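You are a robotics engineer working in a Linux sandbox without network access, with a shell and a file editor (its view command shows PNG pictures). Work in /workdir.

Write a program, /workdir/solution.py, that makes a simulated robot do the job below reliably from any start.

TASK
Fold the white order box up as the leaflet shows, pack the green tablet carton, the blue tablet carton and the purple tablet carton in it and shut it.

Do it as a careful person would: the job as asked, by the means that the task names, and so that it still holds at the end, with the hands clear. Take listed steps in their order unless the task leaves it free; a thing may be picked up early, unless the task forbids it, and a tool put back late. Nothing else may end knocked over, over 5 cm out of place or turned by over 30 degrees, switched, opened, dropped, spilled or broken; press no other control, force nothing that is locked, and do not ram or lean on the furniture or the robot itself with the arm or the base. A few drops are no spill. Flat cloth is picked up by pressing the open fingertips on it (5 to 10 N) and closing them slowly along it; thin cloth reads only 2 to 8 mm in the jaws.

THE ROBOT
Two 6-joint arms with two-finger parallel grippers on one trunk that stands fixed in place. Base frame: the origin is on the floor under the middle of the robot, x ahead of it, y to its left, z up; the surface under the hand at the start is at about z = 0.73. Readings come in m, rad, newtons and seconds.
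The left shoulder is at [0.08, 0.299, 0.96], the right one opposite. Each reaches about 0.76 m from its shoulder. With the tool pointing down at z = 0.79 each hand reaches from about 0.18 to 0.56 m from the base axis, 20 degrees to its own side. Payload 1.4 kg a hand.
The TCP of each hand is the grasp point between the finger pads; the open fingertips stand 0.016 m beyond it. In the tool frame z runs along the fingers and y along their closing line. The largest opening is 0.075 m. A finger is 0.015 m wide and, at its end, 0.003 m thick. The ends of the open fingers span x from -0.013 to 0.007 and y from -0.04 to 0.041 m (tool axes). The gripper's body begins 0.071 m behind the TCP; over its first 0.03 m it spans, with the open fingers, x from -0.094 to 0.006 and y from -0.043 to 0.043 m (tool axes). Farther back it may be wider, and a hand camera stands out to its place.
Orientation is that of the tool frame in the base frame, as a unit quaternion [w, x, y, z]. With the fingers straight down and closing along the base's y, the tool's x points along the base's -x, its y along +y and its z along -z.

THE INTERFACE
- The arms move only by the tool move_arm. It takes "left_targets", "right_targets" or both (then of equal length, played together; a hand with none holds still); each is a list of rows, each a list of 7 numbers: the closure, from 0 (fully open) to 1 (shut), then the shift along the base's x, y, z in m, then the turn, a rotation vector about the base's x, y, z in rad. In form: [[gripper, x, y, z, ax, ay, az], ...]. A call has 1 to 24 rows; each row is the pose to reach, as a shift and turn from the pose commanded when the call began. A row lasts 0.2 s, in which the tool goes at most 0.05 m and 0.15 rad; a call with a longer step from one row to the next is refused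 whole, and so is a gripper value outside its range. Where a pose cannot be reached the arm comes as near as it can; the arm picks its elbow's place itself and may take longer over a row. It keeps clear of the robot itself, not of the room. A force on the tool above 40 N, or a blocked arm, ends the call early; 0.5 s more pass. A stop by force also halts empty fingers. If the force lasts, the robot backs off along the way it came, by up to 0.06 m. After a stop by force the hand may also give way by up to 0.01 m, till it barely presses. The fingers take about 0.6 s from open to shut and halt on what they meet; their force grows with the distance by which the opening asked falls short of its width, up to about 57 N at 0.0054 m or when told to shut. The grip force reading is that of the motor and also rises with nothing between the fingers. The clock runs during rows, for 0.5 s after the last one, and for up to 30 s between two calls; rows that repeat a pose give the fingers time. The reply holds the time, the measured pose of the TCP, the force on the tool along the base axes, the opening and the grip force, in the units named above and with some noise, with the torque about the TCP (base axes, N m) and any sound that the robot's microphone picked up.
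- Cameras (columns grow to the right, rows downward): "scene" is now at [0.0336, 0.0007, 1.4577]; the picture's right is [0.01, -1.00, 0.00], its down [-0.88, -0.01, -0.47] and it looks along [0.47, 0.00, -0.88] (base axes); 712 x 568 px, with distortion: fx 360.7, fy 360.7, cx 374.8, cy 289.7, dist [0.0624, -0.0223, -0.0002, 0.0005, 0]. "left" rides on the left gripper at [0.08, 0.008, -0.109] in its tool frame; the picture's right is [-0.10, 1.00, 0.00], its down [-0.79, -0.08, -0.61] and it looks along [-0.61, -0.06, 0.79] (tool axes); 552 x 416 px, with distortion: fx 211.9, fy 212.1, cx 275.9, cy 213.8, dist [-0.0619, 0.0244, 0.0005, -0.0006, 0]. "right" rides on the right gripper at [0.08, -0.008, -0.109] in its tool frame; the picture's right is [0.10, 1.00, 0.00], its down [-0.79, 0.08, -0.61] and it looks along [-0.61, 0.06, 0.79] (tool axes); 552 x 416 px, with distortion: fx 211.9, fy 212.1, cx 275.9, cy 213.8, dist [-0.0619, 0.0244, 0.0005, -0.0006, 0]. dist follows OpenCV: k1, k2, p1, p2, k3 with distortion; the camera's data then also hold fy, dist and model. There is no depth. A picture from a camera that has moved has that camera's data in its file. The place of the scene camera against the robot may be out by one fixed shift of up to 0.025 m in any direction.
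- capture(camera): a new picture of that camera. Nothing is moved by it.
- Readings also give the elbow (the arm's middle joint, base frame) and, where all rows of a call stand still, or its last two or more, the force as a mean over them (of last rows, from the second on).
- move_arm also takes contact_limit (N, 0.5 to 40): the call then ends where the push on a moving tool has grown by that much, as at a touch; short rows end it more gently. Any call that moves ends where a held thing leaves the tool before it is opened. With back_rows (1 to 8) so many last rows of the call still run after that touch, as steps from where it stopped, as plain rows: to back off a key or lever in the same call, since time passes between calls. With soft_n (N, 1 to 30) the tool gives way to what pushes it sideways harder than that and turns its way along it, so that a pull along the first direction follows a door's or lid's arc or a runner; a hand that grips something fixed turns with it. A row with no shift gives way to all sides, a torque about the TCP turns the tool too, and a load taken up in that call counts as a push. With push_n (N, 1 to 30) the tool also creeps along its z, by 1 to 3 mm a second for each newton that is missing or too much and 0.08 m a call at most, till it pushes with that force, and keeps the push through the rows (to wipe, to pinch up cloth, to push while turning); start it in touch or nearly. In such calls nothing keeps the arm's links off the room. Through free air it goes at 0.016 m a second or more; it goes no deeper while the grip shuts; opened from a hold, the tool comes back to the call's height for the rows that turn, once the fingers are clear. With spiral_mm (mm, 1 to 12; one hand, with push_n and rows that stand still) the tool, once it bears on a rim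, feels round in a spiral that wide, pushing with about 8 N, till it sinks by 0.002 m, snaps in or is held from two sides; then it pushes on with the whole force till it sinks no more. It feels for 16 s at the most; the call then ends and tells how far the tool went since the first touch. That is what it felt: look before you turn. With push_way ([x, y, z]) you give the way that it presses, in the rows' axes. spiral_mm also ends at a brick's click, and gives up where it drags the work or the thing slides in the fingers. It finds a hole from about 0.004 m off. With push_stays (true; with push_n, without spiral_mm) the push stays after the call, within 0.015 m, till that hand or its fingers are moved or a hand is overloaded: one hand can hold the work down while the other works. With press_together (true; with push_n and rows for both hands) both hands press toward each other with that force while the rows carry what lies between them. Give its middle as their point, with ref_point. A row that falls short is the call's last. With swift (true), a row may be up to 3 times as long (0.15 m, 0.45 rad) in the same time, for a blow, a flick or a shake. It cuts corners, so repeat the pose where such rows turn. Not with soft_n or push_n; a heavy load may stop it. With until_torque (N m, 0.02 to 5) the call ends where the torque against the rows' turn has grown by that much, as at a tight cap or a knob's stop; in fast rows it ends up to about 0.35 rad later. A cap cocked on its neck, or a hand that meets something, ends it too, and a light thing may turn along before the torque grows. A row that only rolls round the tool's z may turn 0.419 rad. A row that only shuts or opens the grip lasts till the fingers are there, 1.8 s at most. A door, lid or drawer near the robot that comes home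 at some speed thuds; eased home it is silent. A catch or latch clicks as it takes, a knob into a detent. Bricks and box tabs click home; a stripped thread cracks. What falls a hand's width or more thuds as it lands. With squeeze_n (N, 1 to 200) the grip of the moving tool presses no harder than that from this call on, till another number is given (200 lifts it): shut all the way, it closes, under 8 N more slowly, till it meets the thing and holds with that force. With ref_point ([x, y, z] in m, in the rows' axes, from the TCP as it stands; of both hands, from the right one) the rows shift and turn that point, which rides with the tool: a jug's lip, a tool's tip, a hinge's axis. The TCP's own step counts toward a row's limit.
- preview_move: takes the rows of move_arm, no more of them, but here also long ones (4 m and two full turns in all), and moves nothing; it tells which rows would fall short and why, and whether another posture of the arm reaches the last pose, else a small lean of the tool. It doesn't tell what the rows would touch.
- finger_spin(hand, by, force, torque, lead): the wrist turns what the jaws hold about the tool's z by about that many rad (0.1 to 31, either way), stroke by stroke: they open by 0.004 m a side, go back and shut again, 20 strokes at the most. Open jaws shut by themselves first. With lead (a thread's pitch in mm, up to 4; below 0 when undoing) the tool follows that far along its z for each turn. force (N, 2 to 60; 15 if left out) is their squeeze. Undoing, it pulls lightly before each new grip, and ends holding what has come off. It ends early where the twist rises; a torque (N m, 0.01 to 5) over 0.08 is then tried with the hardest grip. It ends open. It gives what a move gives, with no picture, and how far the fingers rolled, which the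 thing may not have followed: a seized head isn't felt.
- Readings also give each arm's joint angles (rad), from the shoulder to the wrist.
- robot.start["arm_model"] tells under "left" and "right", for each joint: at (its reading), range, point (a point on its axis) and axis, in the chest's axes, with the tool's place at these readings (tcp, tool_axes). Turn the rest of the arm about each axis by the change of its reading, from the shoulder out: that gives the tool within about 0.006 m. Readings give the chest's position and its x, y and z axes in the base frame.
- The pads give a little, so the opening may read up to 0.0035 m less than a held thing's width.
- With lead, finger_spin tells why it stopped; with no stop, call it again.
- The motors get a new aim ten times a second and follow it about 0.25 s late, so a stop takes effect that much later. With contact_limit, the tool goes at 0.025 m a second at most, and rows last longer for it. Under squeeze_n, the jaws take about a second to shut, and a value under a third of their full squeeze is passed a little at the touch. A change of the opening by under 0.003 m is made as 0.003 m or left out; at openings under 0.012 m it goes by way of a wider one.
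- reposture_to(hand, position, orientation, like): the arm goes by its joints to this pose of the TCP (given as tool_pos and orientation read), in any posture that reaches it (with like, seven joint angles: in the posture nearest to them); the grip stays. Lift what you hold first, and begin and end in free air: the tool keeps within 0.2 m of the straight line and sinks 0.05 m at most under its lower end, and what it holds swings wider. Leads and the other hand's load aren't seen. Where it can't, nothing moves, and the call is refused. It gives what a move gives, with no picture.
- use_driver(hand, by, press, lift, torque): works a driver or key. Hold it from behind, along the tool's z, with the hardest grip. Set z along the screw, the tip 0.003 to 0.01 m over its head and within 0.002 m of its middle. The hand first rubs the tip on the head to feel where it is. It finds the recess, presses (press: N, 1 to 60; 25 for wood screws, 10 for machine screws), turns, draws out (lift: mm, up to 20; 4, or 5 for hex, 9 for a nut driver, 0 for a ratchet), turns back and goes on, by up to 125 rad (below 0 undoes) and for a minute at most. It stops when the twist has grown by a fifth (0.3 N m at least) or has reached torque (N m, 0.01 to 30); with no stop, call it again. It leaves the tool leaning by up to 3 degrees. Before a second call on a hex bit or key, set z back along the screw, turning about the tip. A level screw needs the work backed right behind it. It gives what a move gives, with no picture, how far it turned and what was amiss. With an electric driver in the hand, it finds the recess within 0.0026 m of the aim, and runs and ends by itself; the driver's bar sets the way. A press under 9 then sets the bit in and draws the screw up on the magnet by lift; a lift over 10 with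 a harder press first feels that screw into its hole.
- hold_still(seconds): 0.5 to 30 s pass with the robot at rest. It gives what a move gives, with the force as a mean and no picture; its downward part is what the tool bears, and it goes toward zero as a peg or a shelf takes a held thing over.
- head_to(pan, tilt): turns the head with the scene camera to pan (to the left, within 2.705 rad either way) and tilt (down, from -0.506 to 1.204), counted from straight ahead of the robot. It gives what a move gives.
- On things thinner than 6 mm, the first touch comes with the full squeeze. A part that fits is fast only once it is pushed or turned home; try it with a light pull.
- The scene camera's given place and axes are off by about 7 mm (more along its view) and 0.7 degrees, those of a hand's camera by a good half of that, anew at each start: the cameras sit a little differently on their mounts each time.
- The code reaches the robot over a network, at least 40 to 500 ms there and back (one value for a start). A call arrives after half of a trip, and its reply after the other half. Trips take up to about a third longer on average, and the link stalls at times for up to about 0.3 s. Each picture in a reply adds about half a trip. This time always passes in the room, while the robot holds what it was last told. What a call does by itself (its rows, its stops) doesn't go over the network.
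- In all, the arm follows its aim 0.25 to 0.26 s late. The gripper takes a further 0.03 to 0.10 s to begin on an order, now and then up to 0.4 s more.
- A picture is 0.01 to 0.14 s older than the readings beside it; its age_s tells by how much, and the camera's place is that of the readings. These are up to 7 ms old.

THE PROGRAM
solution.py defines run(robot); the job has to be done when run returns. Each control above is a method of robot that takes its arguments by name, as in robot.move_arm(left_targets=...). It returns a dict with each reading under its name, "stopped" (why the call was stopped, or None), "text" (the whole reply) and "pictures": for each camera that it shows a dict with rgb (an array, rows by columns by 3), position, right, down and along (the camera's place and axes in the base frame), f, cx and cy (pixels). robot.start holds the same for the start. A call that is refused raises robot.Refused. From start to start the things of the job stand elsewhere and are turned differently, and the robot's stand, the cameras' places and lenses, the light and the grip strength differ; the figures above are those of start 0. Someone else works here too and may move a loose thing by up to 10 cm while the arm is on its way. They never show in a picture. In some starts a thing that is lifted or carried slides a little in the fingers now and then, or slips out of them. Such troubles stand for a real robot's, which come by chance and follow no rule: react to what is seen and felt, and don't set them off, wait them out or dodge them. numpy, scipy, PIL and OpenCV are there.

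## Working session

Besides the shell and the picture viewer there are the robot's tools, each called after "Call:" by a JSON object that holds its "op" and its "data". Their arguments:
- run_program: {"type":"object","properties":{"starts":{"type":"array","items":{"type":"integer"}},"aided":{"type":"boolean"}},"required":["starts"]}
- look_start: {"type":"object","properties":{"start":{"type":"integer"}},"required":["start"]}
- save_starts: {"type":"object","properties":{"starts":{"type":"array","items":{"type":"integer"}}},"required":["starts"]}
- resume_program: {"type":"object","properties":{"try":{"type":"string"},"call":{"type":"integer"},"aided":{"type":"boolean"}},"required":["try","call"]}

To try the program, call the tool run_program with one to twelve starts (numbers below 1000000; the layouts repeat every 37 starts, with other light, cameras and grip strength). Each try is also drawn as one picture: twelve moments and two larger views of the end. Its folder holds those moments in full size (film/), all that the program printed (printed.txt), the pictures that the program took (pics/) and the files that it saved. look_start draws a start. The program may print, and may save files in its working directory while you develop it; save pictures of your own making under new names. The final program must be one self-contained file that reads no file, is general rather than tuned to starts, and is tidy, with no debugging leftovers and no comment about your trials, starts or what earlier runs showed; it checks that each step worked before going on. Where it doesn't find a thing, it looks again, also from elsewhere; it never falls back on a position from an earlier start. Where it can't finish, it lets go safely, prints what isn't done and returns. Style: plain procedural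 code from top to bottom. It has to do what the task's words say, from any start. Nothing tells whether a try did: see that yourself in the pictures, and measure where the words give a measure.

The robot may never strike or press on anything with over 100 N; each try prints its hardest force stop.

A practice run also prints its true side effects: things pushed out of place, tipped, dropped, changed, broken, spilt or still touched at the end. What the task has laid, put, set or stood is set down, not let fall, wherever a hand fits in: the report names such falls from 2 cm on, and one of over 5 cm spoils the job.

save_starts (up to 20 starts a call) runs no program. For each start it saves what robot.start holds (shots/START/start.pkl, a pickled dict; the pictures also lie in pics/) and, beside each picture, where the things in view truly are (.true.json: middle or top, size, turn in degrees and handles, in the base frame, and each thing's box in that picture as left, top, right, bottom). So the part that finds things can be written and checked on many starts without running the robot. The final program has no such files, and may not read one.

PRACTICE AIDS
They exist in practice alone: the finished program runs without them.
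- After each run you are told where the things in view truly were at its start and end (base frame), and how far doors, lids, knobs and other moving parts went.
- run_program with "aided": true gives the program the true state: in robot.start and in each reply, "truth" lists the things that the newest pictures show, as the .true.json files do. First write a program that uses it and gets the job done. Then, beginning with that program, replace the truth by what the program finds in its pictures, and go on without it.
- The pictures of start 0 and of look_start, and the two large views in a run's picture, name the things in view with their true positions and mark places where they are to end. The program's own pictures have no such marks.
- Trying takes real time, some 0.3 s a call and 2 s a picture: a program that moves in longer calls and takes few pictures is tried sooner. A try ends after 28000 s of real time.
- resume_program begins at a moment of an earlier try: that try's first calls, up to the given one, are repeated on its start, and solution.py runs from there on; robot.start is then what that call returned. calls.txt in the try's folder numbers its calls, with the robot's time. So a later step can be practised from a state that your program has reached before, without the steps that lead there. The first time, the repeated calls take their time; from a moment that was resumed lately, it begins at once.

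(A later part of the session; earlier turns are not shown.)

```bash
cd /workdir && cat c4.py
```

```text
# ---------------------------------------------------------------- getting about

ORIGIN = np.zeros(3)
REST = {hand: np.array([1.25 * s, -0.1, 1.85, 1.3, 0, 0]) for hand, s in zip(HANDS, (1, -1))}
ENOUGH, AMPLE = 0.1, 0.24         # comfort, counted like a joint's distance from its limit in rad


def tool_axes(z, x):
    x = x - z * dot(x, z)[..., None]
    x = x / np.linalg.norm(x, axis=-1, keepdims=True)
    return np.stack([x, np.cross(z, x), z], -1)


def from_plate(centres, radii):
    """How far spheres keep from the plate that the arms stand on."""
    return (np.stack([centres[..., 0] - 0.17, centres[..., 2] - 0.89, abs(centres[..., 1]) - 0.44]) - radii).max(0)


def comfort(hand, p, R, load):
    """The least room that the joints and the arm have along each of many paths (rows of poses)."""
    q = joints_for(hand, p, R)
    least = joint_margin(q).min(-1)
    rows = least > 0.05
    p, R, q, load = p[rows], R[rows], q[rows], np.broadcast_to(load, q.shape)[rows]
    centres, radii = spheres(hand, p, R, 60)
    room = np.minimum(from_plate(centres, radii), look_up(S.room, centres) - radii) - 0.012
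    room = np.minimum(room, 2 * (carton_distance(centres) - radii)).min(-1)
    room = np.minimum(room, (centres[..., 2] - radii - TABLE - 0.01)[..., 6:].min(-1))
    footing = look_up(S.footing, centres[..., :2, :]).min(-1) + (load[..., 2] > -5)
    least[rows] = np.minimum(least[rows], ENOUGH + np.minimum(5 * np.minimum(room, footing), joint_margin(q + give(hand, q, load))).min(-1))
    return least


def ease(paths, places):
    """The comfort of the hands' paths, laid out round the origin, when moved to each of the places (x, y, turn)."""
    places = np.reshape(places, (-1, 3))
    T = about(UP, places[:, 2])[:, None]
    least = np.full(len(places), 1.0)
    for hand, path in paths.items():
        rows = least > 0.05
        p, R, load = (np.array([getattr(w, part) for w in path]) for part in ('p', 'R', 'load'))
        p = (T[rows] @ p[..., None])[..., 0] + places[rows, None] * [1, 1, 0]
        load = (T[rows, None] @ load.reshape(-1, 2, 3, 1)).reshape(*p.shape[:2], 6)
        least[rows] = np.minimum(least[rows], comfort(hand, p, T[rows] @ R, load))
    return least


def box_points(box):
    """Points all over the box's panels."""
    corners = panel_corners(box)
    return np.vstack([c.mean(0) + (np.vstack([c, (c + np.roll(c, 1, 0)) / 2]) - c.mean(0)) * share for c in corners for share in (1, 0.5)])


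def joint_route(hand, *stops):
    """The TCP's poses on the way through the stops, which are joint angles."""
    q = np.vstack([np.linspace(a, b, 2 + int(abs(b - a).max() / 0.13))[1:] for a, b in zip(stops, stops[1:])])
    return pose_for(hand, np.vstack([stops[0], q]))[:2]


def travel(hand, goal):
    """Bring a free hand to the goal by the lowest route that keeps clear of everything."""
    def lifted(w, height):
        w = raised(w, max(0, height - (w.p + w.R @ TIP)[2]))
        nearer = w.p + np.outer(np.arange(0, 0.3, 0.02), (SHOULDER[hand] - w.p) * [1, 1, 0])
        q = joints_for(hand, nearer, w.R[None])
        return np.clip(q[np.argmax(np.minimum(joint_margin(q), 0.1))], JOINT_LOW + 0.06, JOINT_HIGH - 0.06)

    def room_on(route):
        centres, radii = spheres(hand, *route)
        box = box_points(S.mean[BOX])
        return min((look_up(S.room, centres) - radii).min(), from_plate(centres, radii).min() + 0.02,
                   gap((centres, radii), spheres(other(hand), *pose(other(hand)))).min(),
                   gap((centres, radii), (box, np.zeros(len(box)))).min(), 0.025)

    if step_count(S.aim[hand], goal, 0.04, 0.3) > 1:
        ends = [(lifted(S.aim[hand], height), lifted(goal, height)) for height in (0.82, 0.86, 0.9, 0.94)]
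        routes = [joint_route(hand, a, b) for a, b in ends]
        routes += [joint_route(hand, a, np.r_[a[0], REST[hand][1:]], np.r_[b[0], REST[hand][1:]], b) for a, b in ends[::2]]
        rooms = np.array([room_on(route) for route in routes])
        path = [changed(raised(goal, 0), p=p, R=R) for p, R in zip(*routes[np.argmax(rooms > rooms.max() - 0.004)])]
        if rooms.max() < 0.01: note('tight travel', hand, rooms.round(3))  #dev
        go(hand, changed(path[0], jaws=S.aim[hand].jaws), *path[1:], goal, step=0.04, swing=0.14, free=True, squeeze_n=200)
    else:
        go(hand, goal, free=True, squeeze_n=200)
    if np.linalg.norm(pose(hand)[0] - goal.p) > 0.04:
        raise Halted


def at_rest(hand):
    return abs(read_joints(hand) - REST[hand]).max() < 0.25


def rest(*hands):
    for hand in hands:
        if not at_rest(hand):
            travel(hand, waypoint(*pose_for(hand, REST[hand])[:2], OPEN, at=ORIGIN))


def let_go(hand):
    """After a halt: open the jaws where they are and draw the hand back along its fingers."""
    for _ in range(3):
        try:
            forget_aim(hand)
            here = changed(S.aim[hand], jaws=min(opening(hand) + 25, OPEN) if opening(hand) > 1.5 else 0)
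            go(hand, here, here, changed(here, p=here.p + 0.015 * UP - 0.035 * here.R[:, 2]), squeeze_n=200)
            return
        except Halted:
            pass


def let_go_of_all():
    for hand in sorted(HANDS, key=lambda hand: abs(S.aim[hand].load[2])):
        if not at_rest(hand):
            let_go(hand)
    loosen(0.01, 3)


def side_views():
    """Pictures of the table from the scene camera and then from the hands, one after the other."""
    rest(*HANDS)
    yield picture('scene')
    for hand in HANDS:
        for share in (1, 0.3, -0.4):
            travel(hand, waypoint(*pose_for(hand, REST[hand] * [share, 1, 1, 1, 1, 1])[:2], OPEN, at=ORIGIN))
            yield picture(hand)
        rest(hand)


def find_box():
    """Look for the box all over the table."""
    for view in side_views():
        expect(slice(0, 3), [0.4, 0, S.mean[2]], [0.3, 0.3, 180])
        view = look(view, reach=0.25, turns=range(-180, 180, 4))
        if view:
            return view
    raise Stuck("the box can't be seen")


def see_box(hand, unsure=None):
    if not look(picture(hand), unsure):
        find_box()
        raise Moved


def approach(hand, goal, unsure=None):
    """Bring a hand near the box and make sure that the box is still there."""
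    before = S.mean[:3].copy()
    travel(hand, goal)
    see_box(hand, unsure)
    if apart(before, S.mean) > 0.03:
        raise Moved


def crease_frame(box, crease, way, facing):
    """A vertical plane across a crease: its origin, the way outward, and the way to the hand's camera."""
    out = about(UP, box[2]) @ np.array([*way, 0])
    return SimpleNamespace(origin=on_box(box, *crease, 0), out=out, along=facing * np.cross(UP, out))


def straddle(frame, r, z, tilt, jaws, finger=0, force=(0, 0), bears=None, squeeze=0):
    """The jaws across a crease, with one fingertip (1 outer, -1 inner) r mm outward and z mm over the table.

    A positive tilt leans the hand inward. The force (outward, up) acts on that fingertip, or at `bears`
    between the two; the jaws are told to shut by `squeeze` mm more than they can.
    """
    R = tool_axes(sind(tilt) * frame.out - cosd(tilt) * UP, frame.along)
    half = R[:, 1] * np.sign(R[:, 1] @ frame.out) * jaws / 2000
    middle = frame.origin + (r * frame.out + z * UP) / 1000 - finger * half
    lever = (finger if bears is None else bears) * half
    return waypoint(middle + lever, R, jaws - squeeze, force[0] * frame.out + force[1] * UP, TIP + lever @ R)


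def fingertip(hand, frame, finger):
    """Where one fingertip is in a crease's plane (mm outward, mm up)."""
    p, R = pose(hand)
    tip = p + R @ TIP + finger * R[:, 1] * np.sign(R[:, 1] @ frame.out) * opening(hand) / 2000 - frame.origin
    return np.array([tip @ frame.out, tip[2]]) * 1000


def grip(hand, w, force):
    """Shut the jaws at the waypoint and tell how far apart they stay."""
    go(hand, changed(w, jaws=0), squeeze_n=force)
    wait(1)
    note('grip', round(opening(hand), 1))  #dev
    return opening(hand)


# ---------------------------------------------------------------- dragging a thing with a fingertip

def leaning_axes(hand, points):
    """The hand's axes for pressing on the points; it leans the more the farther they are."""
    back = (SHOULDER[hand] - points) * [1, 1, 0]
    far = np.linalg.norm(back, axis=-1, keepdims=True)
    lean = np.interp(far, (0.38, 0.53, 0.66), (0, 30, 50))
    return tool_axes(-sind(lean) * back / far - cosd(lean) * UP, np.cross(UP, back) * np.sign(SHOULDER[hand][1]))


def drag_ease(hand, points, R=None):
    """How well the hand presses on each of the points, or on one point with each of the axes R."""
    R = (leaning_axes(hand, points) if R is None else R)[:, None].repeat(2, 1)
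    return comfort(hand, points[..., None, :] + [[0, 0, 0], [0, 0, 0.06]] - R @ TIP, R, np.array([0, 0, -6.0, 0, 0, 0]))


def over_point(hand, point):
    return waypoint(point + 0.07 * UP, leaning_axes(hand, point), OPEN)


def drag(hand, points, axes):
    """Press the shut fingers on the first point and draw what lies under them through the others."""
    first, last = waypoint(points[0], axes[0], 0), waypoint(points[-1], axes[-1], 0)
    go(hand, *[raised(first, 0.07)] * 2, raised(first, 0.01), free=True)
    ahead = np.gradient(points, axis=0)
    pulls = 3.5 * ahead / (np.linalg.norm(ahead, axis=1, keepdims=True) + 1e-9)
    pulls[-1] = 0
    go(hand, first, waypoint(points[0], first.R, 0, -6 * UP),
       *[waypoint(point, R, 0, pull - 6 * UP) for point, R, pull in zip(points, axes, pulls)], step=0.01)
    go(hand, last, raised(last, 0.07), raised(last, 0.07, jaws=OPEN))


# ---------------------------------------------------------------- bringing the box to where a job can be done

WALLS = {'right side': ((86.5, 0), (1, 0)), 'left side': ((-86.5, 0), (-1, 0)), 'front wall': ((0, -53), (0, -1))}
BALANCE = (0, 44, 3)       # the point by which the flat blank is dragged


def wall_grip(box, name, facing, z, jaws, r=0):
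    return straddle(crease_frame(box, *WALLS[name], facing), r, z, 0, jaws)


def grip_outline(hand, name, facing):
    return {hand: [wall_grip(ORIGIN, name, facing, z, 45) for z in (17, 60)]}


def from_here(places):
    """A planned row of places, made to begin where the box truly is."""
    return places + np.linspace(1, 0, len(places))[:, None] * (S.mean[:3] - places[0])


def slide_box(hand, name, facing, places=None):
    """Take the box by a standing wall, which sets that wall upright, and slide it through the places."""
    lean, z = 20 * cosd(angle(name)), 24 if S.packed else 17
    approach(hand, wall_grip(S.mean[BOX], name, facing, 60, OPEN, lean))
    box = S.mean[:3].copy()
    places = [box] if places is None else from_here(places)
    go(hand, wall_grip(box, name, facing, 60, 45, lean), wall_grip(box, name, facing, z, 45, lean), free=True)
    held = 1 < grip(hand, wall_grip(box, name, facing, z, 0), 40) < 14
    if held:
        box = places[-1]
        go(hand, *[wall_grip(place, name, facing, z + 1, 0) for place in places], wall_grip(box, name, facing, z, 0), step=0.015)
    go(hand, *[wall_grip(box, name, facing, z, 45, lean)] * 3, wall_grip(box, name, facing, 60, 45, lean),
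       wall_grip(box, name, facing, 60, OPEN, lean), squeeze_n=200)
    expect(slice(0, 3), box, [0.006, 0.006, 3])
    if held and 'front' not in S.done:
        expect(FOLD[name], 82, 2)
        S.done.add('upright ' + name)
    see_box(hand)


def drag_box(hand, places):
    approach(hand, over_point(hand, on_box(places[0], *BALANCE)))
    points = np.array([on_box(place, *BALANCE) for place in from_here(places)])
    drag(hand, points, leaning_axes(hand, points))
    expect(slice(0, 3), places[-1], [0.015, 0.015, 8])
    see_box(hand)


def spread_out(points, places):
    """Points given for the box at the origin, with the box at each of the places."""
    return points @ about(UP, -places[:, 2]) + places[:, None] * [1, 1, 0]


def lying_ease(places):
    """How well the box would lie at each place: on the table and clear of other things."""
    points = box_points(np.r_[ORIGIN, S.mean[3:17]])
    points = spread_out(points[np.unique((points[:, :2] / 0.02).round(), axis=0, return_index=True)[1]], places)
    room = np.minimum(np.minimum(look_up(S.room, points), carton_distance(points)) - 0.01, points[..., 0] - 0.12).min(1)
    spine = spread_out(np.array([on_box(ORIGIN, 0, y, 0) for y in (0, 70, 150)]), places)
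    return ENOUGH + 5 * np.minimum(room, (look_up(S.footing, spine) - [0.02, 0.02, -0.04]).min(1))


def way(job, action, arguments, paths, turn=None):
    """One way of doing a job: what to call, the hands' paths round the box, and about how the box has to be turned."""
    return SimpleNamespace(job=job, action=action, arguments=arguments, paths=paths, turn=turn)


def way_ease(way, places):
    value = np.zeros(len(places))
    rows = abs(wrap(places[:, 2] - way.turn)) < 35 if way.turn is not None else value == 0
    value[rows] = ease(way.paths, places[rows])
    return value


def lack(value):
    return np.where(value > ENOUGH, np.maximum(AMPLE - value, 0) / (AMPLE - ENOUGH), np.inf)


def first_leg(ways):
    """The first leg of the cheapest trip to a place where one of the ways is open.

    Gives how to hold the box and the places to lead it through, or None if it had best stay.
    """
    axes = [at + 0.02 * np.arange(min(int((low - at) / 0.02), 0) - 1, max(int((high - at) / 0.02), 0) + 2)
            for at, low, high in zip(S.mean, (0.24, -0.3), (0.6, 0.3))]
    grid = np.stack(np.meshgrid(*axes, S.mean[2] + np.arange(0, 360, 15), indexing='ij'), -1)
    places, number = grid.reshape(-1, 3), np.arange(grid.size // 3).reshape(grid.shape[:3])
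    start = abs(places - S.mean[:3]).sum(1).argmin()
    lying = lying_ease(places)
    lying += np.maximum(ENOUGH + 0.05 - lying[start], 0) * (np.linalg.norm((places - S.mean[:3])[:, :2], axis=1) < 0.09)
    allowed = np.intersect1d(np.flatnonzero(lying > ENOUGH), number[1:-1, 1:-1])

    holds = [(hand, name, facing) for hand in HANDS for name in WALLS if angle(name) > 50 and (name in S.done or 'front' in S.done)
             for facing in (1, -1)] + [(hand, None, None) for hand in HANDS if not S.packed]
    edges = []
    for layer, (hand, name, facing) in enumerate(holds, 1):
        cost = np.full(len(places), np.inf)
        value = (ease(grip_outline(hand, name, facing), places[allowed]) if name else
                 drag_ease(hand, spread_out(on_box(ORIGIN, *BALANCE)[None], places[allowed])[:, 0]))
        cost[allowed] = (0.4 if name else 1) * (1 + 2 * lack(value + 0.02) + 2 * lack(lying[allowed]))
        held, offset = np.flatnonzero(cost < np.inf), layer * len(places)
        edges += [(held, held + offset, cost[held] + (14 if name else 30)), (held + offset, held, cost[held])]
        for step in np.argwhere(np.ones((3, 3, 3))) - 1:
            if step.any() and (name or not step[2]):
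                beside = np.roll(number, step, (0, 1, 2)).ravel()[held]
                edges.append((held + offset, beside + offset, cost[beside] * np.linalg.norm(step)))
    source, target, cost = map(np.concatenate, zip(*edges))
    size = (len(holds) + 1) * len(places)
    graph = sparse.csr_matrix((cost[cost < np.inf], (source[cost < np.inf], target[cost < np.inf])), (size, size))
    cost, previous = dijkstra(graph, indices=start, return_predecessors=True)

    ends = np.flatnonzero(cost[:len(places)] < np.inf)
    lacks = {}
    for way in ways:
        lacks[way.job] = np.minimum(lacks.get(way.job, np.inf), lack(way_ease(way, places[ends])))
    lacks = np.array(list(lacks.values()))
    total = cost[ends] + 40 * lacks.min(0) + 8 * lack(lying[ends]) + np.minimum(40 * lacks, 22).sum(0) - np.minimum(40 * lacks.min(0), 22)
    if total.min() == np.inf:
        raise Stuck('there is no room for the ' + ways[0].job)
    route = [ends[total.argmin()]]
    while route[0] != start:
        route.insert(0, previous[route[0]])
    note('plan', ways[0].job, round(total.min()), places[route[-1]].round(2), 'legs', sum(n < len(places) for n in route) - 1)  #dev
    if len(route) > 1:
        leg = places[np.array(route[1:[node < len(places) for node in route].index(True, 1)]) % len(places)]
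        leg[:, 2] = np.unwrap(leg[:, 2], period=360)
        for _ in range(2):
            leg[1:-1] = (leg[:-2] + 2 * leg[1:-1] + leg[2:]) / 4
        return holds[route[1] // len(places) - 1], leg


def bring(ways):
    """Give the best of the ways if the box lies well for it; else move the box one leg on and raise Moved."""
    values = [way_ease(way, S.mean[None, :3])[0] for way in ways]
    leg = first_leg(ways) if max(values) < AMPLE - 0.05 else None
    if not leg:
        note('way', ways[np.argmax(values)].arguments, round(max(values), 2))  #dev
        return ways[np.argmax(values)]
    (hand, name, facing), places = leg
    note('leg', hand, name and name + '.', facing, places[-1].round(2))  #dev
    rest(other(hand))
    if name:
        slide_box(hand, name, facing, places)
    else:
        drag_box(hand, places)
    raise Moved


def work_through(ways):
    """Do each of the jobs that the ways stand for, trying again until it is seen to be done."""
    for _ in range(10 + 6 * len({way.job for way in ways})):
        ways = [way for way in ways if way.job not in S.done]
        if not ways:
            return
        try:
            way = bring(ways)
            rest(*[hand for hand in HANDS if hand not in way.paths])
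            if way.action(*way.arguments):
                S.done.add(way.job)
        except Moved:
            pass
        except Halted:
            let_go_of_all()
    raise Stuck('the ' + ways[0].job + " didn't stay folded")
```

```bash
cd /workdir && cat c6.py dev.py mk.py x1.py mock.py lg.sh
```

```text
# ---------------------------------------------------------------- handling the cartons

STATION = np.array([0.39, 0])      # about where both hands can work on the box
PLACES_INSIDE = (-50, 0, 50)


def carton_grip(place, facing, z, jaws):
    return straddle(crease_frame(place, (0, 0), (0, 1), facing), 0, z, 0, jaws)


def carton_outline(hand, facing, place=ORIGIN):
    return {hand: [carton_grip(place, facing, z, 60) for z in (6, 62)]}


def grip_ease(hand, places):
    """For each place, how well the hand takes a carton there, and the facing for that."""
    values = np.array([ease(carton_outline(hand, facing), places) for facing in (1, -1)])
    return values.max(0), 1 - 2 * values.argmax(0)


def take_from_memory(name):
    """Where a carton lies; it is looked for if that isn't known. From here on it no longer counts as being in the way."""
    if name in S.cartons:
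        return S.cartons.pop(name)
    for view in side_views():
        place = find_carton(view, name, np.array([0.4, 0, 0]), 0.6)
        if place is not None:
            return place
    raise Stuck(f"the {name} carton can't be seen")


def see_carton(hand, name, place, goal):
    """Bring the hand to the goal near a carton and find the carton from there."""
    travel(hand, goal)
    view = picture(hand)
    seen = find_carton(view, name, place, 0.03, 30)
    if seen is None:
        seen = find_carton(view, name, place, 0.14)
    note('carton', name, 'q%.2f' % S.quality, seen is not None and carton_error(name, seen))  #dev
    if seen is None:
        raise Moved
    return seen


def free_table(places, box):
    """How far a carton at each of the places would be from the table's edge, the box and other things."""
    points = np.concatenate([places[..., :2], 0 * places[..., :1] + TABLE], -1)
    things = np.minimum(look_up(S.room, points), carton_distance(points)) - 0.05
    from_box = look_up(ndimage.distance_transform_edt(~covered_by(panel_corners(S.mean[BOX]))) * CELL, points) - 0.045
    return np.minimum(np.minimum(things, look_up(S.footing, points) - 0.045), from_box if box else 1)


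def table_places(turns):
    return np.stack(np.meshgrid(np.arange(0.19, 0.6, 0.015), np.arange(-0.6, 0.6, 0.015), turns), -1).reshape(-1, 3)


def draw_nearer(name, place):
    """Drag a carton that no hand can grip to where one can."""
    leanings = np.array([about(UP, a) @ about([0, 1, 0], lean) @ about(UP, b - a) @ DOWN
                         for lean in (8, 20, 32, 44, 54) for a in range(0, 360, 20) for b in range(0, 360, 20)])
    top = np.array([0, 0, 1000 * CARTON_TOP])
    hand = max(HANDS, key=lambda hand: drag_ease(hand, on_box(place, *top), leanings).max())
    goals = table_places([place[2]])
    cost = np.linalg.norm(goals - place, axis=1) + 20 * np.maximum(-free_table(np.linspace(place, goals, 12)[2:], True), 0).mean(0)
    cost += 0.1 * lack(grip_ease(hand, goals)[0]) + (free_table(goals, False) < 0)
    goal = goals[cost.argmin()]
    eases = np.minimum(*(drag_ease(hand, on_box(end, *top), leanings) for end in (place, goal)))
    if cost.min() > 1 or eases.max() < 0.05:
        raise Stuck(f"the {name} carton is out of reach")
    R = leanings[(np.minimum(eases, AMPLE) - 0.1 * leanings[:, 2, 2]).argmax()]
    note('draw', name, hand, goal.round(2), round(cost.min(), 2), round(eases.max(), 2), R[:, 2].round(2))  #dev
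    rest(other(hand))
    seen = see_carton(hand, name, place, waypoint(on_box(place, *top) + 0.07 * UP, R, OPEN))
    if apart(seen, place) < 0.04:
        drag(hand, np.array([on_box(p, *top) for p in np.linspace(seen, goal, 8)]), [R] * 8)
        seen = see_carton(hand, name, np.r_[goal[:2], seen[2]], S.aim[hand])
    S.cartons[name] = seen
    raise Moved


def carry(hand, name, place, facing, goal):
    """Pick a carton up and carry it to the goal waypoint, no higher than what lies on the way makes it go."""
    rest(other(hand))
    seen = see_carton(hand, name, place, carton_grip(place, facing, 62, OPEN))
    if apart(seen, place) > 0.035:
        S.cartons[name] = seen
        raise Moved
    go(hand, carton_grip(seen, facing, 62, 60), carton_grip(seen, facing, 25, 60), free=True)
    settle(hand)
    go(hand, carton_grip(seen, facing, 6 + 3 * over_box(seen), 60))
    if not 34 < grip(hand, S.aim[hand], 25) < 44:
        raise Halted
    start = changed(raised(S.aim[hand], 0.018), jaws=0)
    p, R = joint_route(hand, *(joints_for(hand, w.p, w.R) for w in (start, goal)))
    things = box_points(S.mean[BOX])
    things = np.vstack([things, [on_box(c, x, 0, 20) for c in S.cartons.values() for x in (-25, 25)] or things])
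    below = ((np.linalg.norm(p[:, None, :2] - things[:, :2], axis=-1) < 0.075) * (things[:, 2] - TABLE)).max(1)
    p[:, 2] = TABLE + TIP[2] + np.maximum(below + 0.016, 0.024)
    centres, radii = spheres(hand, p, R, 40)
    clear = [(look_up(S.room, centres + height * UP) - radii).min(-1) > 0.012 for height in HEIGHTS]
    p[:, 2] = ndimage.maximum_filter1d(p[:, 2] + HEIGHTS[np.argmax(clear, 0)], 3)
    note('carry at', round((p[:, 2].max() - TABLE - TIP[2]) * 1000))  #dev
    go(hand, start, *[changed(start, p=p, R=R) for p, R in zip(p, R)], changed(goal, jaws=0), free=True)
    if opening(hand) < 30:
        raise Halted


def set_down(hand, place, facing, z):
    go(hand, carton_grip(place, facing, z + 18, 0), free=True)
    settle(hand)
    go(hand, carton_grip(place, facing, z + 4, 0), step=0.008)
    go(hand, *[carton_grip(place, facing, z + 4, 46)] * 3, carton_grip(place, facing, 62, 46), carton_grip(place, facing, 62, OPEN), squeeze_n=200)


def out_of_the_way(places):
    """How far places are from where the blank lies and where it will be turned about."""
    return np.minimum(np.minimum(*(np.linalg.norm(places[..., :2] - centre, axis=-1) for centre in (STATION, S.mean[:2]))), 0.37)


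def park(name):
    """Move a carton one step toward a spot where it isn't in the way of the folding; tells whether it may stay."""
    place = take_from_memory(name)
    spots = table_places(np.arange(0, 180, 30))
    spots = spots[free_table(spots, False) > 0]
    eases = {hand: grip_ease(hand, spots)[0] for hand in HANDS}
    worth = {hand: out_of_the_way(spots) - 0.03 * lack(eases[hand]) - (free_table(spots, True) < 0) for hand in HANDS}
    takers = [hand for hand in HANDS if grip_ease(hand, place)[0] > ENOUGH - 0.02]
    best = max(HANDS, key=lambda hand: min(worth[hand].max(), 0.29) + 0.03 * (hand in takers))
    note('park', name, round(out_of_the_way(place), 2), takers, {h: round(worth[h].max(), 2) for h in HANDS})  #dev
    if out_of_the_way(place) > min(worth[best].max() - 0.03, 0.3) or not takers and np.linalg.norm(place[:2] - STATION) > 0.2:
        S.cartons[name] = place
        return True
    if not takers:
        draw_nearer(name, place)
    hand = best if best in takers else takers[0]
    spot = spots[((worth[hand] if hand == best else np.minimum(*eases.values())) - 0.2 * np.hypot(*(spots - place)[:, :2].T)).argmax()]
    facing = grip_ease(hand, place)[1][0]
    spot[2] += 180 * (grip_ease(hand, spot)[1][0] != facing)
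    note('to', hand, spot.round(2))  #dev
    carry(hand, name, place, facing, carton_grip(spot, facing, 26, 0))
    set_down(hand, spot, facing, 3 * over_box(spot))
    S.cartons[name] = see_carton(hand, name, spot, S.aim[hand])
    return hand == best


def place_inside(box, x, end):
    return np.r_[on_box(box, x, 2, 0)[:2], box[2] + 90 * end]


def lies_inside(place):
    x, y, degrees = in_box_frame(place)
    return abs(x) < 63 and abs(y - 2) < 17 and abs(abs(degrees) - 90) < 15


def pack(name):
    """Move a carton one step toward its place in the box; tells whether it is seen to lie there."""
    place = take_from_memory(name)
    if not lies_inside(place):
        facings = {hand: facing[0] for hand in HANDS for value, facing in [grip_ease(hand, place)] if value > ENOUGH - 0.02}
        if not facings:
            draw_nearer(name, place)
        S.cartons[name] = place
        hand, x, end = bring([way(name + ' carton', None, (hand, x, end), carton_outline(hand, facings[hand], place_inside(ORIGIN, x, end)))
                              for hand in facings for x in PLACES_INSIDE if x not in S.packed for end in (1, -1)]).arguments
        carry(hand, name, S.cartons.pop(name), facings[hand], carton_grip(place_inside(S.mean[BOX], x, end), facings[hand], 58, 0))
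        look(picture(hand))
        place = place_inside(S.mean[BOX], x, end)
        go(hand, carton_grip(place, facings[hand], 58, 0), free=True)
        set_down(hand, place, facings[hand], 3)
        look(picture(hand))
        place = see_carton(hand, name, place, S.aim[hand])
    if not lies_inside(place):
        S.cartons[name] = place
        return False
    S.packed.add(min(PLACES_INSIDE, key=lambda x: abs(x - in_box_frame(place)[0])))
    return True


def for_each_carton(step):
    for name in BANDS:
        for _ in range(10):
            try:
                if step(name):
                    break
            except Moved:
                pass
            except Halted:
                let_go_of_all()
        else:
            raise Stuck(f"the {name} carton couldn't be moved")


# ---------------------------------------------------------------- the job

def wake(robot):
    S.robot, S.reply = robot, robot.start
    S.mean, S.cov = np.zeros(47), np.zeros((47, 47))
    S.done, S.tried, S.packed, S.cartons, S.clicks = set(), set(), set(), {}, 0
    S.room, S.footing = np.ones((2, 2, 2)), np.ones((2, 2))
    expect(slice(0, 3), [0.4, 0, 0], [0.3, 0.3, 180])
    expect(SCENE, 0, [0.012] * 3 + [0.009] * 3)
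    S.sent, S.aim, S.last_q, S.heading, S.lag, S.lag_cov, S.mount, S.mount_score, S.mount_looks = ({} for _ in range(9))
    for hand in HANDS:
        # The joints may be off by degrees, but in such a way that the TCP is off by millimetres only.
        J = pose_for(hand, joints_for(hand, SHOULDER[hand] * [6, 0.4, 0.85], DOWN))[2][:3]
        information = np.diag(np.radians([1, 2.5, 2.5, 2.5, 1.8, 3.5]) ** -2) + J.T @ J / 0.005 ** 2
        lasting = slice(ARM[hand].start, ARM[hand].start + 6)
        S.cov[lasting, lasting] = np.linalg.inv(information)
        S.aim[hand] = waypoint(UP, DOWN, min(opening(hand), OPEN))
        forget_aim(hand)
        S.heading[hand] = np.zeros(6)
        S.lag[hand] = np.array([[0, friction] for friction in (0.004, 0.02, 0.014, 0.018, 0.012, 0.012)])
        S.lag_cov[hand] = np.array([np.diag([0.004, 0.005]) ** 2] * 6)
        S.mount_score[hand], S.mount_looks[hand] = np.zeros(len(MOUNT_SHIFTS)), 0


def get_bearings():
    """Find the box, the cartons and the free table, with all three cameras agreeing on where they are."""
    rest(*HANDS)
    S.reply = S.robot.head_to(pan=0, tilt=1.05)
    for calibrated in (False, True):
        view = look(picture('scene')) if calibrated else None
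        view = view or find_box()
        places = {name: find_carton(view, name, np.array([0.45, 0, 0]), 0.5) for name in BANDS}
        S.cartons = {name: place for name, place in places.items() if place is not None}
        survey(view)
        for hand in HANDS * (not calibrated):
            points = np.array([on_box(S.mean[BOX], 0, y, 20) for y in (-30, 20, 70, 120)])
            travel(hand, over_point(hand, points[drag_ease(hand, points).argmax()]))
            look(picture(hand))
            rest(hand)


def stages():
    return [get_bearings, lambda: for_each_carton(park), lambda: work_through(flap_ways('right side', 'left side')),
            lambda: work_through(ear_ways()), lambda: work_through(flap_ways('hem') + upright_ways()), lambda: work_through(front_ways()),
            lambda: work_through(flap_ways('right lid wing', 'left lid wing', 'lid flap')), lambda: for_each_carton(pack),
            lambda: work_through(lid_ways()), lambda: rest(*HANDS)]


import sys, pickle, time, traceback, zlib
np.set_printoptions(precision=4,suppress=True,linewidth=200,legacy='1.25')
OUT=open('log.txt','w'); LOG=[]; TRUTH={}; RESUME=None; UNTIL=99; SIMT=2400
#RES
AB=dict(zip(NAMES[1:],'Rs Ls Rfe Lfe Rbe Lbe fw wt iw bw lid Rw Lw fl'.split()))
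def log(*a): print(*a,file=OUT,flush=True)
def tr(n): return tr('wall top')+tr('inner wall') if n=='hem' else round(TRUTH[n]['now']) if n in TRUTH else 0
def tangles(): return ' '.join(f'{a}{tr(n)}' for n,a in AB.items() if abs(tr(n))>1)
def note(*a): log('     ',*[f'{AB.get(x,x)}={tr(x)}' if isinstance(x,str) and (x in AB or x=='hem') else x for x in a])
def front_truth(): return '%d/%d/%d S%d/%d E%d/%d'%tuple(tr(n) for n in('front wall','wall top','inner wall','right side','left side','right front ear','left front ear'))
def lid_truth():
    if not TRUTH: return ''
    S.robot.capture(camera='scene'); b=TRUTH['box']
    return ' '.join(f'{a}{tr(n)}' for n,a in AB.items() if a in('bw','lid','fl'))+' %s'%np.r_[(b['centre'][:2]-S.mean[:2])@about(UP,S.mean[2])[:2,:2]*1000,b['tilt']].round()
def carton_error(name,p):
    t=TRUTH.get(name+' tablet carton'); return np.r_[(p[:2]-t['centre'][:2])*1000,wrap(p[2]-t['yaw']),t['foot_top_z'][1]*1000-747].round() if t else p.round(3)
def snap(): return zlib.compress(pickle.dumps({k:({h:np.float16(x-x.max()) for h,x in v.items()} if k=='mount_score' else np.float16(np.minimum(v,.2)) if k=='room' else v) for k,v in vars(S).items() if k not in('robot','reply')}))
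def mark(tag): LOG.append(dict(what='mark',tag=tag,t=S.reply['t'],call=S.robot.n,snap=snap(),truth=dict(TRUTH))); log('== MARK',tag,'call',S.robot.n,'t',round(S.reply['t']),S.mean[:3].round(2),tangles())
class Spy:
    def __init__(s,r): s.r=r; s.start=r.start; s.Refused=r.Refused; s.n=0; s.last=None; s.take(r.start)
    def take(s,r):
        for t in r.get('truth') or []: TRUTH[t['name'].replace('white order box','').strip() or 'box']=t
    def __getattr__(s,name):
        def call(**k):
            if S.reply['t']>SIMT and not getattr(Spy,'late',0): Spy.late=1; raise KeyboardInterrupt('time')
            r=getattr(s.r,name)(**k); s.n+=1; s.take(r)
            LOG.append(dict(what=name,call=s.n,args=k,tr={n:tr(n) for n in AB},box=TRUTH.get('box'),**{a:b for a,b in r.items() if a not in('pictures','truth')}))
            if name=='capture': LOG[-1]['pic']={a:b for a,b in r['pictures'][k['camera']].items() if a!='rgb'}
            if name=='move_arm':
                extra=[l[:150] for l in r['text'].split('\n') if not l.startswith(('stops so far','stopped','t:','left_','right_','chest','head','left joints','right joints'))]
                msg=((r['stopped'] or '')[:90],extra)
                if (msg[0] or extra) and str(msg)[:50]!=s.last: log('   !!',s.n,[f.name for f in traceback.extract_stack() if f.name not in('call','go')][-1],*msg)
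                s.last=str(msg)[:50]
            return r
        return call
_cf=command_for
def command_for(hand,w):
    q=joints_for(hand,w.p,w.R)-joint_error(hand)
    if joint_margin(q)<-.03 and getattr(Spy,'warned',-99)<S.robot.n-15: Spy.warned=S.robot.n; log('   RANGE',S.robot.n,hand,q.round(2))
    return _cf(hand,w)
_look=look
def look(view,*a,**k):
    pre=(S.mean.copy(),S.cov.copy()); v0={x:getattr(view,x) for x in('at','R','pivot','link','camera')}; v=_look(view,*a,**k); b=TRUTH.get('box')
    err='' if not b else '%s'%np.r_[(S.mean[:2]-b['centre'][:2])*1000,wrap(S.mean[2]-b['yaw'])].round(); un=a[0] if a and a[0] else {}
    log('  look',S.robot.n,view.camera[0],'q%.2f'%S.quality,err or S.mean[:3].round(3),' '.join(f'{s}{angle(n):.0f}'+(f'/{tr(n)}' if b else '') for n,s in AB.items() if n in un or ('hem' in un and s in('wt','iw')) or (b and abs(angle(n)-tr(n))>7)))
    LOG.append(dict(what='look',call=S.robot.n,a=a,k=k,pre=pre,post=S.mean.copy(),q=S.quality,view0=v0,view=v and {x:getattr(v,x) for x in('at','R','pivot')},truth=dict(TRUTH)))
    return v
_fc=find_carton
def find_carton(view,*a):
    r=_fc(view,*a); LOG.append(dict(what='carton',call=S.robot.n,a=a,view={x:getattr(view,x) for x in('at','R','pivot','camera')},box=S.mean[BOX].copy(),r=r,q=S.quality,truth=dict(TRUTH))); return r
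def run(robot):
    wake(Spy(robot)); first=0
    if RESUME:
        d=pickle.loads(zlib.decompress(RESUME[0])); d['mount_score']={h:np.float64(x) for h,x in d['mount_score'].items()}; d['room']=np.float32(d['room']); vars(S).update(d); S.robot.n=RESUME[1]; TRUTH.update({**RESUME[2],**TRUTH}); first=RESUME[3]+1
    try:
        for i,f in enumerate(stages()):
            if first<=i<=UNTIL: f(); mark(i)
    except BaseException: log('Error '+' < '.join(f'{f.name}:{f.lineno}' for f in traceback.extract_tb(sys.exc_info()[2])[::-1][:6])+' '+repr(sys.exc_info()[1])[:200])
    finally: log('END',S.reply['t'],tangles()); pickle.dump(LOG,open('log.pkl','wb'))
import os,sys,pickle,py_compile,glob
# mk.py UNTIL SIMT [try stage] -> builds solution.py (dev); with try+stage embeds the state at that mark and prints the call number
s=''.join(open(f).read() for f in sorted(glob.glob('c[0-9].py'))+['dev.py']+os.environ.get('X','').split()).replace('UNTIL=99; SIMT=2400',f'UNTIL={sys.argv[1]}; SIMT={sys.argv[2]}')
if len(sys.argv)>3:
    d=glob.glob('runs/'+sys.argv[3])[0]; m=[r for r in pickle.load(open(d+'/log.pkl','rb')) if r['what']=='mark' and r['tag']==int(sys.argv[4])][-1]
    s=s.replace('#RES','RESUME='+repr((m['snap'],m['call'],m['truth'],m['tag']))); print('resume',d,'call',m['call'],'t',m['t'],[l.strip()[:60] for l in open(d+'/calls.txt') if l.split()[0].strip(':.')==str(m['call'])])
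open('solution.py','w').write(s); py_compile.compile('solution.py',doraise=True)


import random
def test_pinch(hand,name,facing,P):
    width=FLAPS[name][2]; frame=flap_frame(S.mean[BOX],name,facing)
    def st(r,*a,**k):
        w=straddle(frame,r,*a,**k); T=about(np.cross(UP,frame.along),P['lean']); tip=w.p+w.R@TIP
        lever=w.R@TIP; f=w.load[:3]; arm=np.cross(T@lever-lever,f)
        return changed(w,p=tip-T@lever,R=T@w.R,load=np.r_[f,w.load[3:]+arm])
    inner=-min(69-width,width+9,P['inner']); level=-2.5
    go(hand,st(inner,11,level,width-inner+6,-1),free=True,squeeze_n=200); settle(hand)
    J=min(width-inner+6,OPEN)
    go(hand,st(inner,3,level,J,-1),st(inner,3,level,J,-1,(0,-PRESS),0.1),step=0.005)
    inner,height=fingertip(hand,frame,-1); force=(P['ff'],-PRESS)
    level=np.degrees(np.arcsin(pose(hand)[1][:,2]@frame.out))-0.3
    m=P['mode']; sq=99 if m[0]=='B' else 7 if m=='A' else 4
    path=[st(inner,height,level,width-inner,-1,force,P['bears'],sq)]*(2 if m[0]=='B' else 4)
    n=2 if m=='A' else 4; extra=0.6 if m=='A' else 2.4 if m=='C' else 0
    for i in range(1,n+1):
        reach=-inner-extra*(i-(m=='A')); th=21*i/n
        tilt=np.degrees(np.arctan2(width*sind(th)-3,reach+width*cosd(th)))+(level+2.5)*(1-i/n)
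        path.append(st(-reach,height,tilt,np.hypot(width*sind(th)-3,reach+width*cosd(th)),-1,force,-1,sq))
    go(hand,*path,swing=.14,squeeze_n=int(m[1:]) if m[0]=='B' else 22)
    res=dict(P,name=name,hand=hand,facing=facing,peak=tr(name),inn=round(inner),h=round(height,1),level=round(level,1),slid=round(width-inner-opening(hand),1),G=S.reply[hand+'_grasp_force'],F=S.reply[hand+'_contact_force'][2])
    go(hand,*[st(inner,height,tilt,w,-1,(0,-PRESS)) for w in np.linspace(opening(hand),J,3)[1:]],st(inner,height,3,J,-1),st(inner,25,3,J,-1),squeeze_n=200)
    res['rest']=tr(name); return res
def experiment():
    for _ in range(3):
        try: bring(flap_ways('right side','left side')); break
        except Moved: pass
    for k in range(99):
        ways=[w for w in flap_ways(*FLAPS) if way_ease(w,S.mean[None,:3])[0]>.15 and tr(w.job)<6]
        if not ways:
            try: bring([w for w in flap_ways(*FLAPS) if tr(w.job)<6])
            except Moved: pass
            continue
        hand,name,facing=random.choice(ways).arguments
        try:
            rest(other(hand)); approach(hand,over_flap(S.mean[BOX],name,facing))
            for _ in range(6):
                P=dict(inner=random.choice((18,99)),mode=random.choice(('A','B12','B16','B22','C')),lean=random.choice((-6,0,5)),ff=random.choice((0,-4,-7)),bears=random.choice((-.5,.1)))
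                b=TRUTH['box']['centre'][:2].copy(); r=test_pinch(hand,name,facing,P)
                go(hand,over_flap(S.mean[BOX],name,facing),free=True); loosen(.006,2); see_box(hand)
                r['moved']=round(np.linalg.norm(TRUTH['box']['centre'][:2]-b)*1000); LOG.append(dict(what='x',r=r))
                if tr(name)>=6 or ease(flap_outline(hand,name,facing),S.mean[:3])<.12: break
        except Moved: pass
        except Halted: let_go_of_all()
_st=stages
def stages(): return _st()[:2]+[experiment]
# mock.py RUNDIR [stage] : kinematic dry run of solution.py from that run's mark (vision replaced by guesses); stage -1 = from the start with run 058's picture
import sys,pickle,json,glob,os,time,numpy as np,geo
from types import SimpleNamespace as NS
from scipy.spatial.transform import Rotation as Rot
d=os.path.abspath(glob.glob('runs/'+sys.argv[1])[0]); stage=int(sys.argv[2]); n=int(d.split('start')[1])%37; st=pickle.load(open(f'shots/{n}/start.pkl','rb')); L=pickle.load(open(d+'/log.pkl','rb'))
tr=[r for r in L if r['what']=='look'][-1 if stage<0 else 0]['truth']
if stage>=0:
    m=[r for r in L if r['what']=='mark' and r['tag']==stage][-1]; st.update([r for r in L if r.get('call')==m['call'] and 'left_tool_pos' in r or r['what'] in('move_arm','hold_still') and r['call']<=m['call']][-1]); st['t']=0; [st.pop(k,0) for k in('what','call','args','tr','box')]
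class Robot:
    class Refused(Exception): pass
    start=st; r=dict(st); calls=0; held=dict(left=0,right=0)
    def move_arm(s,**k):
        S=G['S']; s.r=dict(s.r,stopped=None,text='t:'); s.calls+=1
        for h in('left','right'):
            rows=k.get(h+'_targets')
            if not rows: continue
            A=np.vstack([np.zeros(7),rows]); assert len(rows)<=24 and A[:,0].min()>=0 and A[:,0].max()<=1 and np.isfinite(A).all()
            assert np.linalg.norm(np.diff(A[:,1:4],axis=0),axis=1).max()<=.05,'long step'
            assert (Rot.from_rotvec(A[1:,4:])*Rot.from_rotvec(A[:-1,4:]).inv()).magnitude().max()<=.15,'long turn'
            q=S.last_q[h]; p,R=G['pose_for'](h,q)[:2]
            if G['joint_margin'](q)<0.02: G['log']('MOCK out of range',h,q.round(2),[f.name for f in G['traceback'].extract_stack()][-6:-3])
            if .075*(1-A[-1,0])>s.held[h]: s.held[h]=0
            s.r[h+'_tool_pos']=list(p); s.r[h+'_orientation']=list(np.roll(Rot.from_matrix(R).as_quat(),1)); s.r[h+'_grip_width']=max(s.held[h],.075*(1-A[-1,0])); n=len(rows)
        s.r['t']=round(s.r['t']+n*.2+.7,1); return s.r
    def capture(s,camera): return dict(pictures=st['pictures'])
    def hold_still(s,seconds): s.r=dict(s.r,t=s.r['t']+seconds); return s.r
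    def head_to(s,**k): return s.r
def fake(view,unsure=None,reach=.03,turns=None):
    S=G['S']; S.quality=1
    if reach>.2: b=tr['box']; S.mean[:3]=[*b['centre'][:2],b['yaw']]
    for name,(lo,hi) in (unsure or {}).items():
        d=G['fold_direction'](name); now=S.mean[:17]@(d>0); to=G['FLAPS'][name][5] if name in G['FLAPS'] and hi==105 else 88 if 'ear' in name or lo>40 else 30
        S.mean[:17]+=d*(to-now)
    return view
def carton(view,name,place,reach,swing=0):
    G['S'].quality=1; t=tr.get(name+' tablet carton'); return place if reach<.2 else t and np.r_[t['centre'][:2],t['yaw']]
def grip(h,w,f):
    G['S'].clicks+=1; R.held[h]=.0386 if f==25 else .0025; G['go'](h,G['changed'](w,jaws=0)); return R.held[h]*1000
def survey(view):
    r=[r for r in L if r['what']=='picture'][-1]; v=G['changed'](G['develop'](geo.loadpic(sorted(glob.glob(d+'/pics/*scene.png'))[-1])),**r['view']); real(v)
    S=G['S']; S.room[G['GROUND'][...,1]<-.44]=.1
os.makedirs('/tmp/mock/'+str(n),exist_ok=True); os.chdir('/tmp/mock/'+str(n)); G={}; exec(compile(open('/workdir/solution.py').read(),'solution.py','exec'),G); real=G['survey']
G.update(_look=fake,picture=lambda c:NS(at=0,R=0,pivot=0,link=0,camera=c),_fc=carton,grip=grip,survey=survey,UNTIL=99,SIMT=3000,lid_truth=lambda:'',RESUME=(m['snap'],0,{},stage) if stage>=0 else None)
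t0=time.time(); R=Robot(); G['run'](R); t=open('log.txt').read()
print(os.path.basename(d),'ERR' if 'Error' in t else 'ok',t.count('MOCK')+t.count('RANGE'),'warn',t.count(' leg '),'legs',R.calls,'calls',round(R.r['t']),'s cpu',round(time.time()-t0))
keys=sys.argv[3].split(',') if len(sys.argv)>3 else ['MOCK','Error','RANGE','tight']
print('|'.join([' '.join(l.split())[:200] for l in t.split('\n') if any(k in l for k in keys)])[:3500])
#!/bin/bash
# lg.sh run from_mark to_mark [exclude regex] [maxchars]
for d in runs/$1*; do echo "## $d"; awk -v a="$2" -v b="$3" 'BEGIN{on=(a<0)} {if(on)print} /^== MARK/{if($3==a)on=1; if($3==b)on=0}' $d/log.txt | grep -Ev "${4:-zzzz}" | cut -c1-130 | sed 's/ side//; s/^ *//; s/stopped in row//; s/the force on the tool passed its limit.*/FORCE/; s/the held thing left the tool/LEFT/; s/; the comman.*//; s/  */ /g; s/\. / /g; s/\.\]/]/g; s/\[ /[/g; s/-0 /0 /g; s/^look/L/; s/q0\./q/; s/tight travel/TT/; s/'"'"'//g; s/ $//' | tr '\n' '|' | head -c ${5:-4000}; echo; done
```

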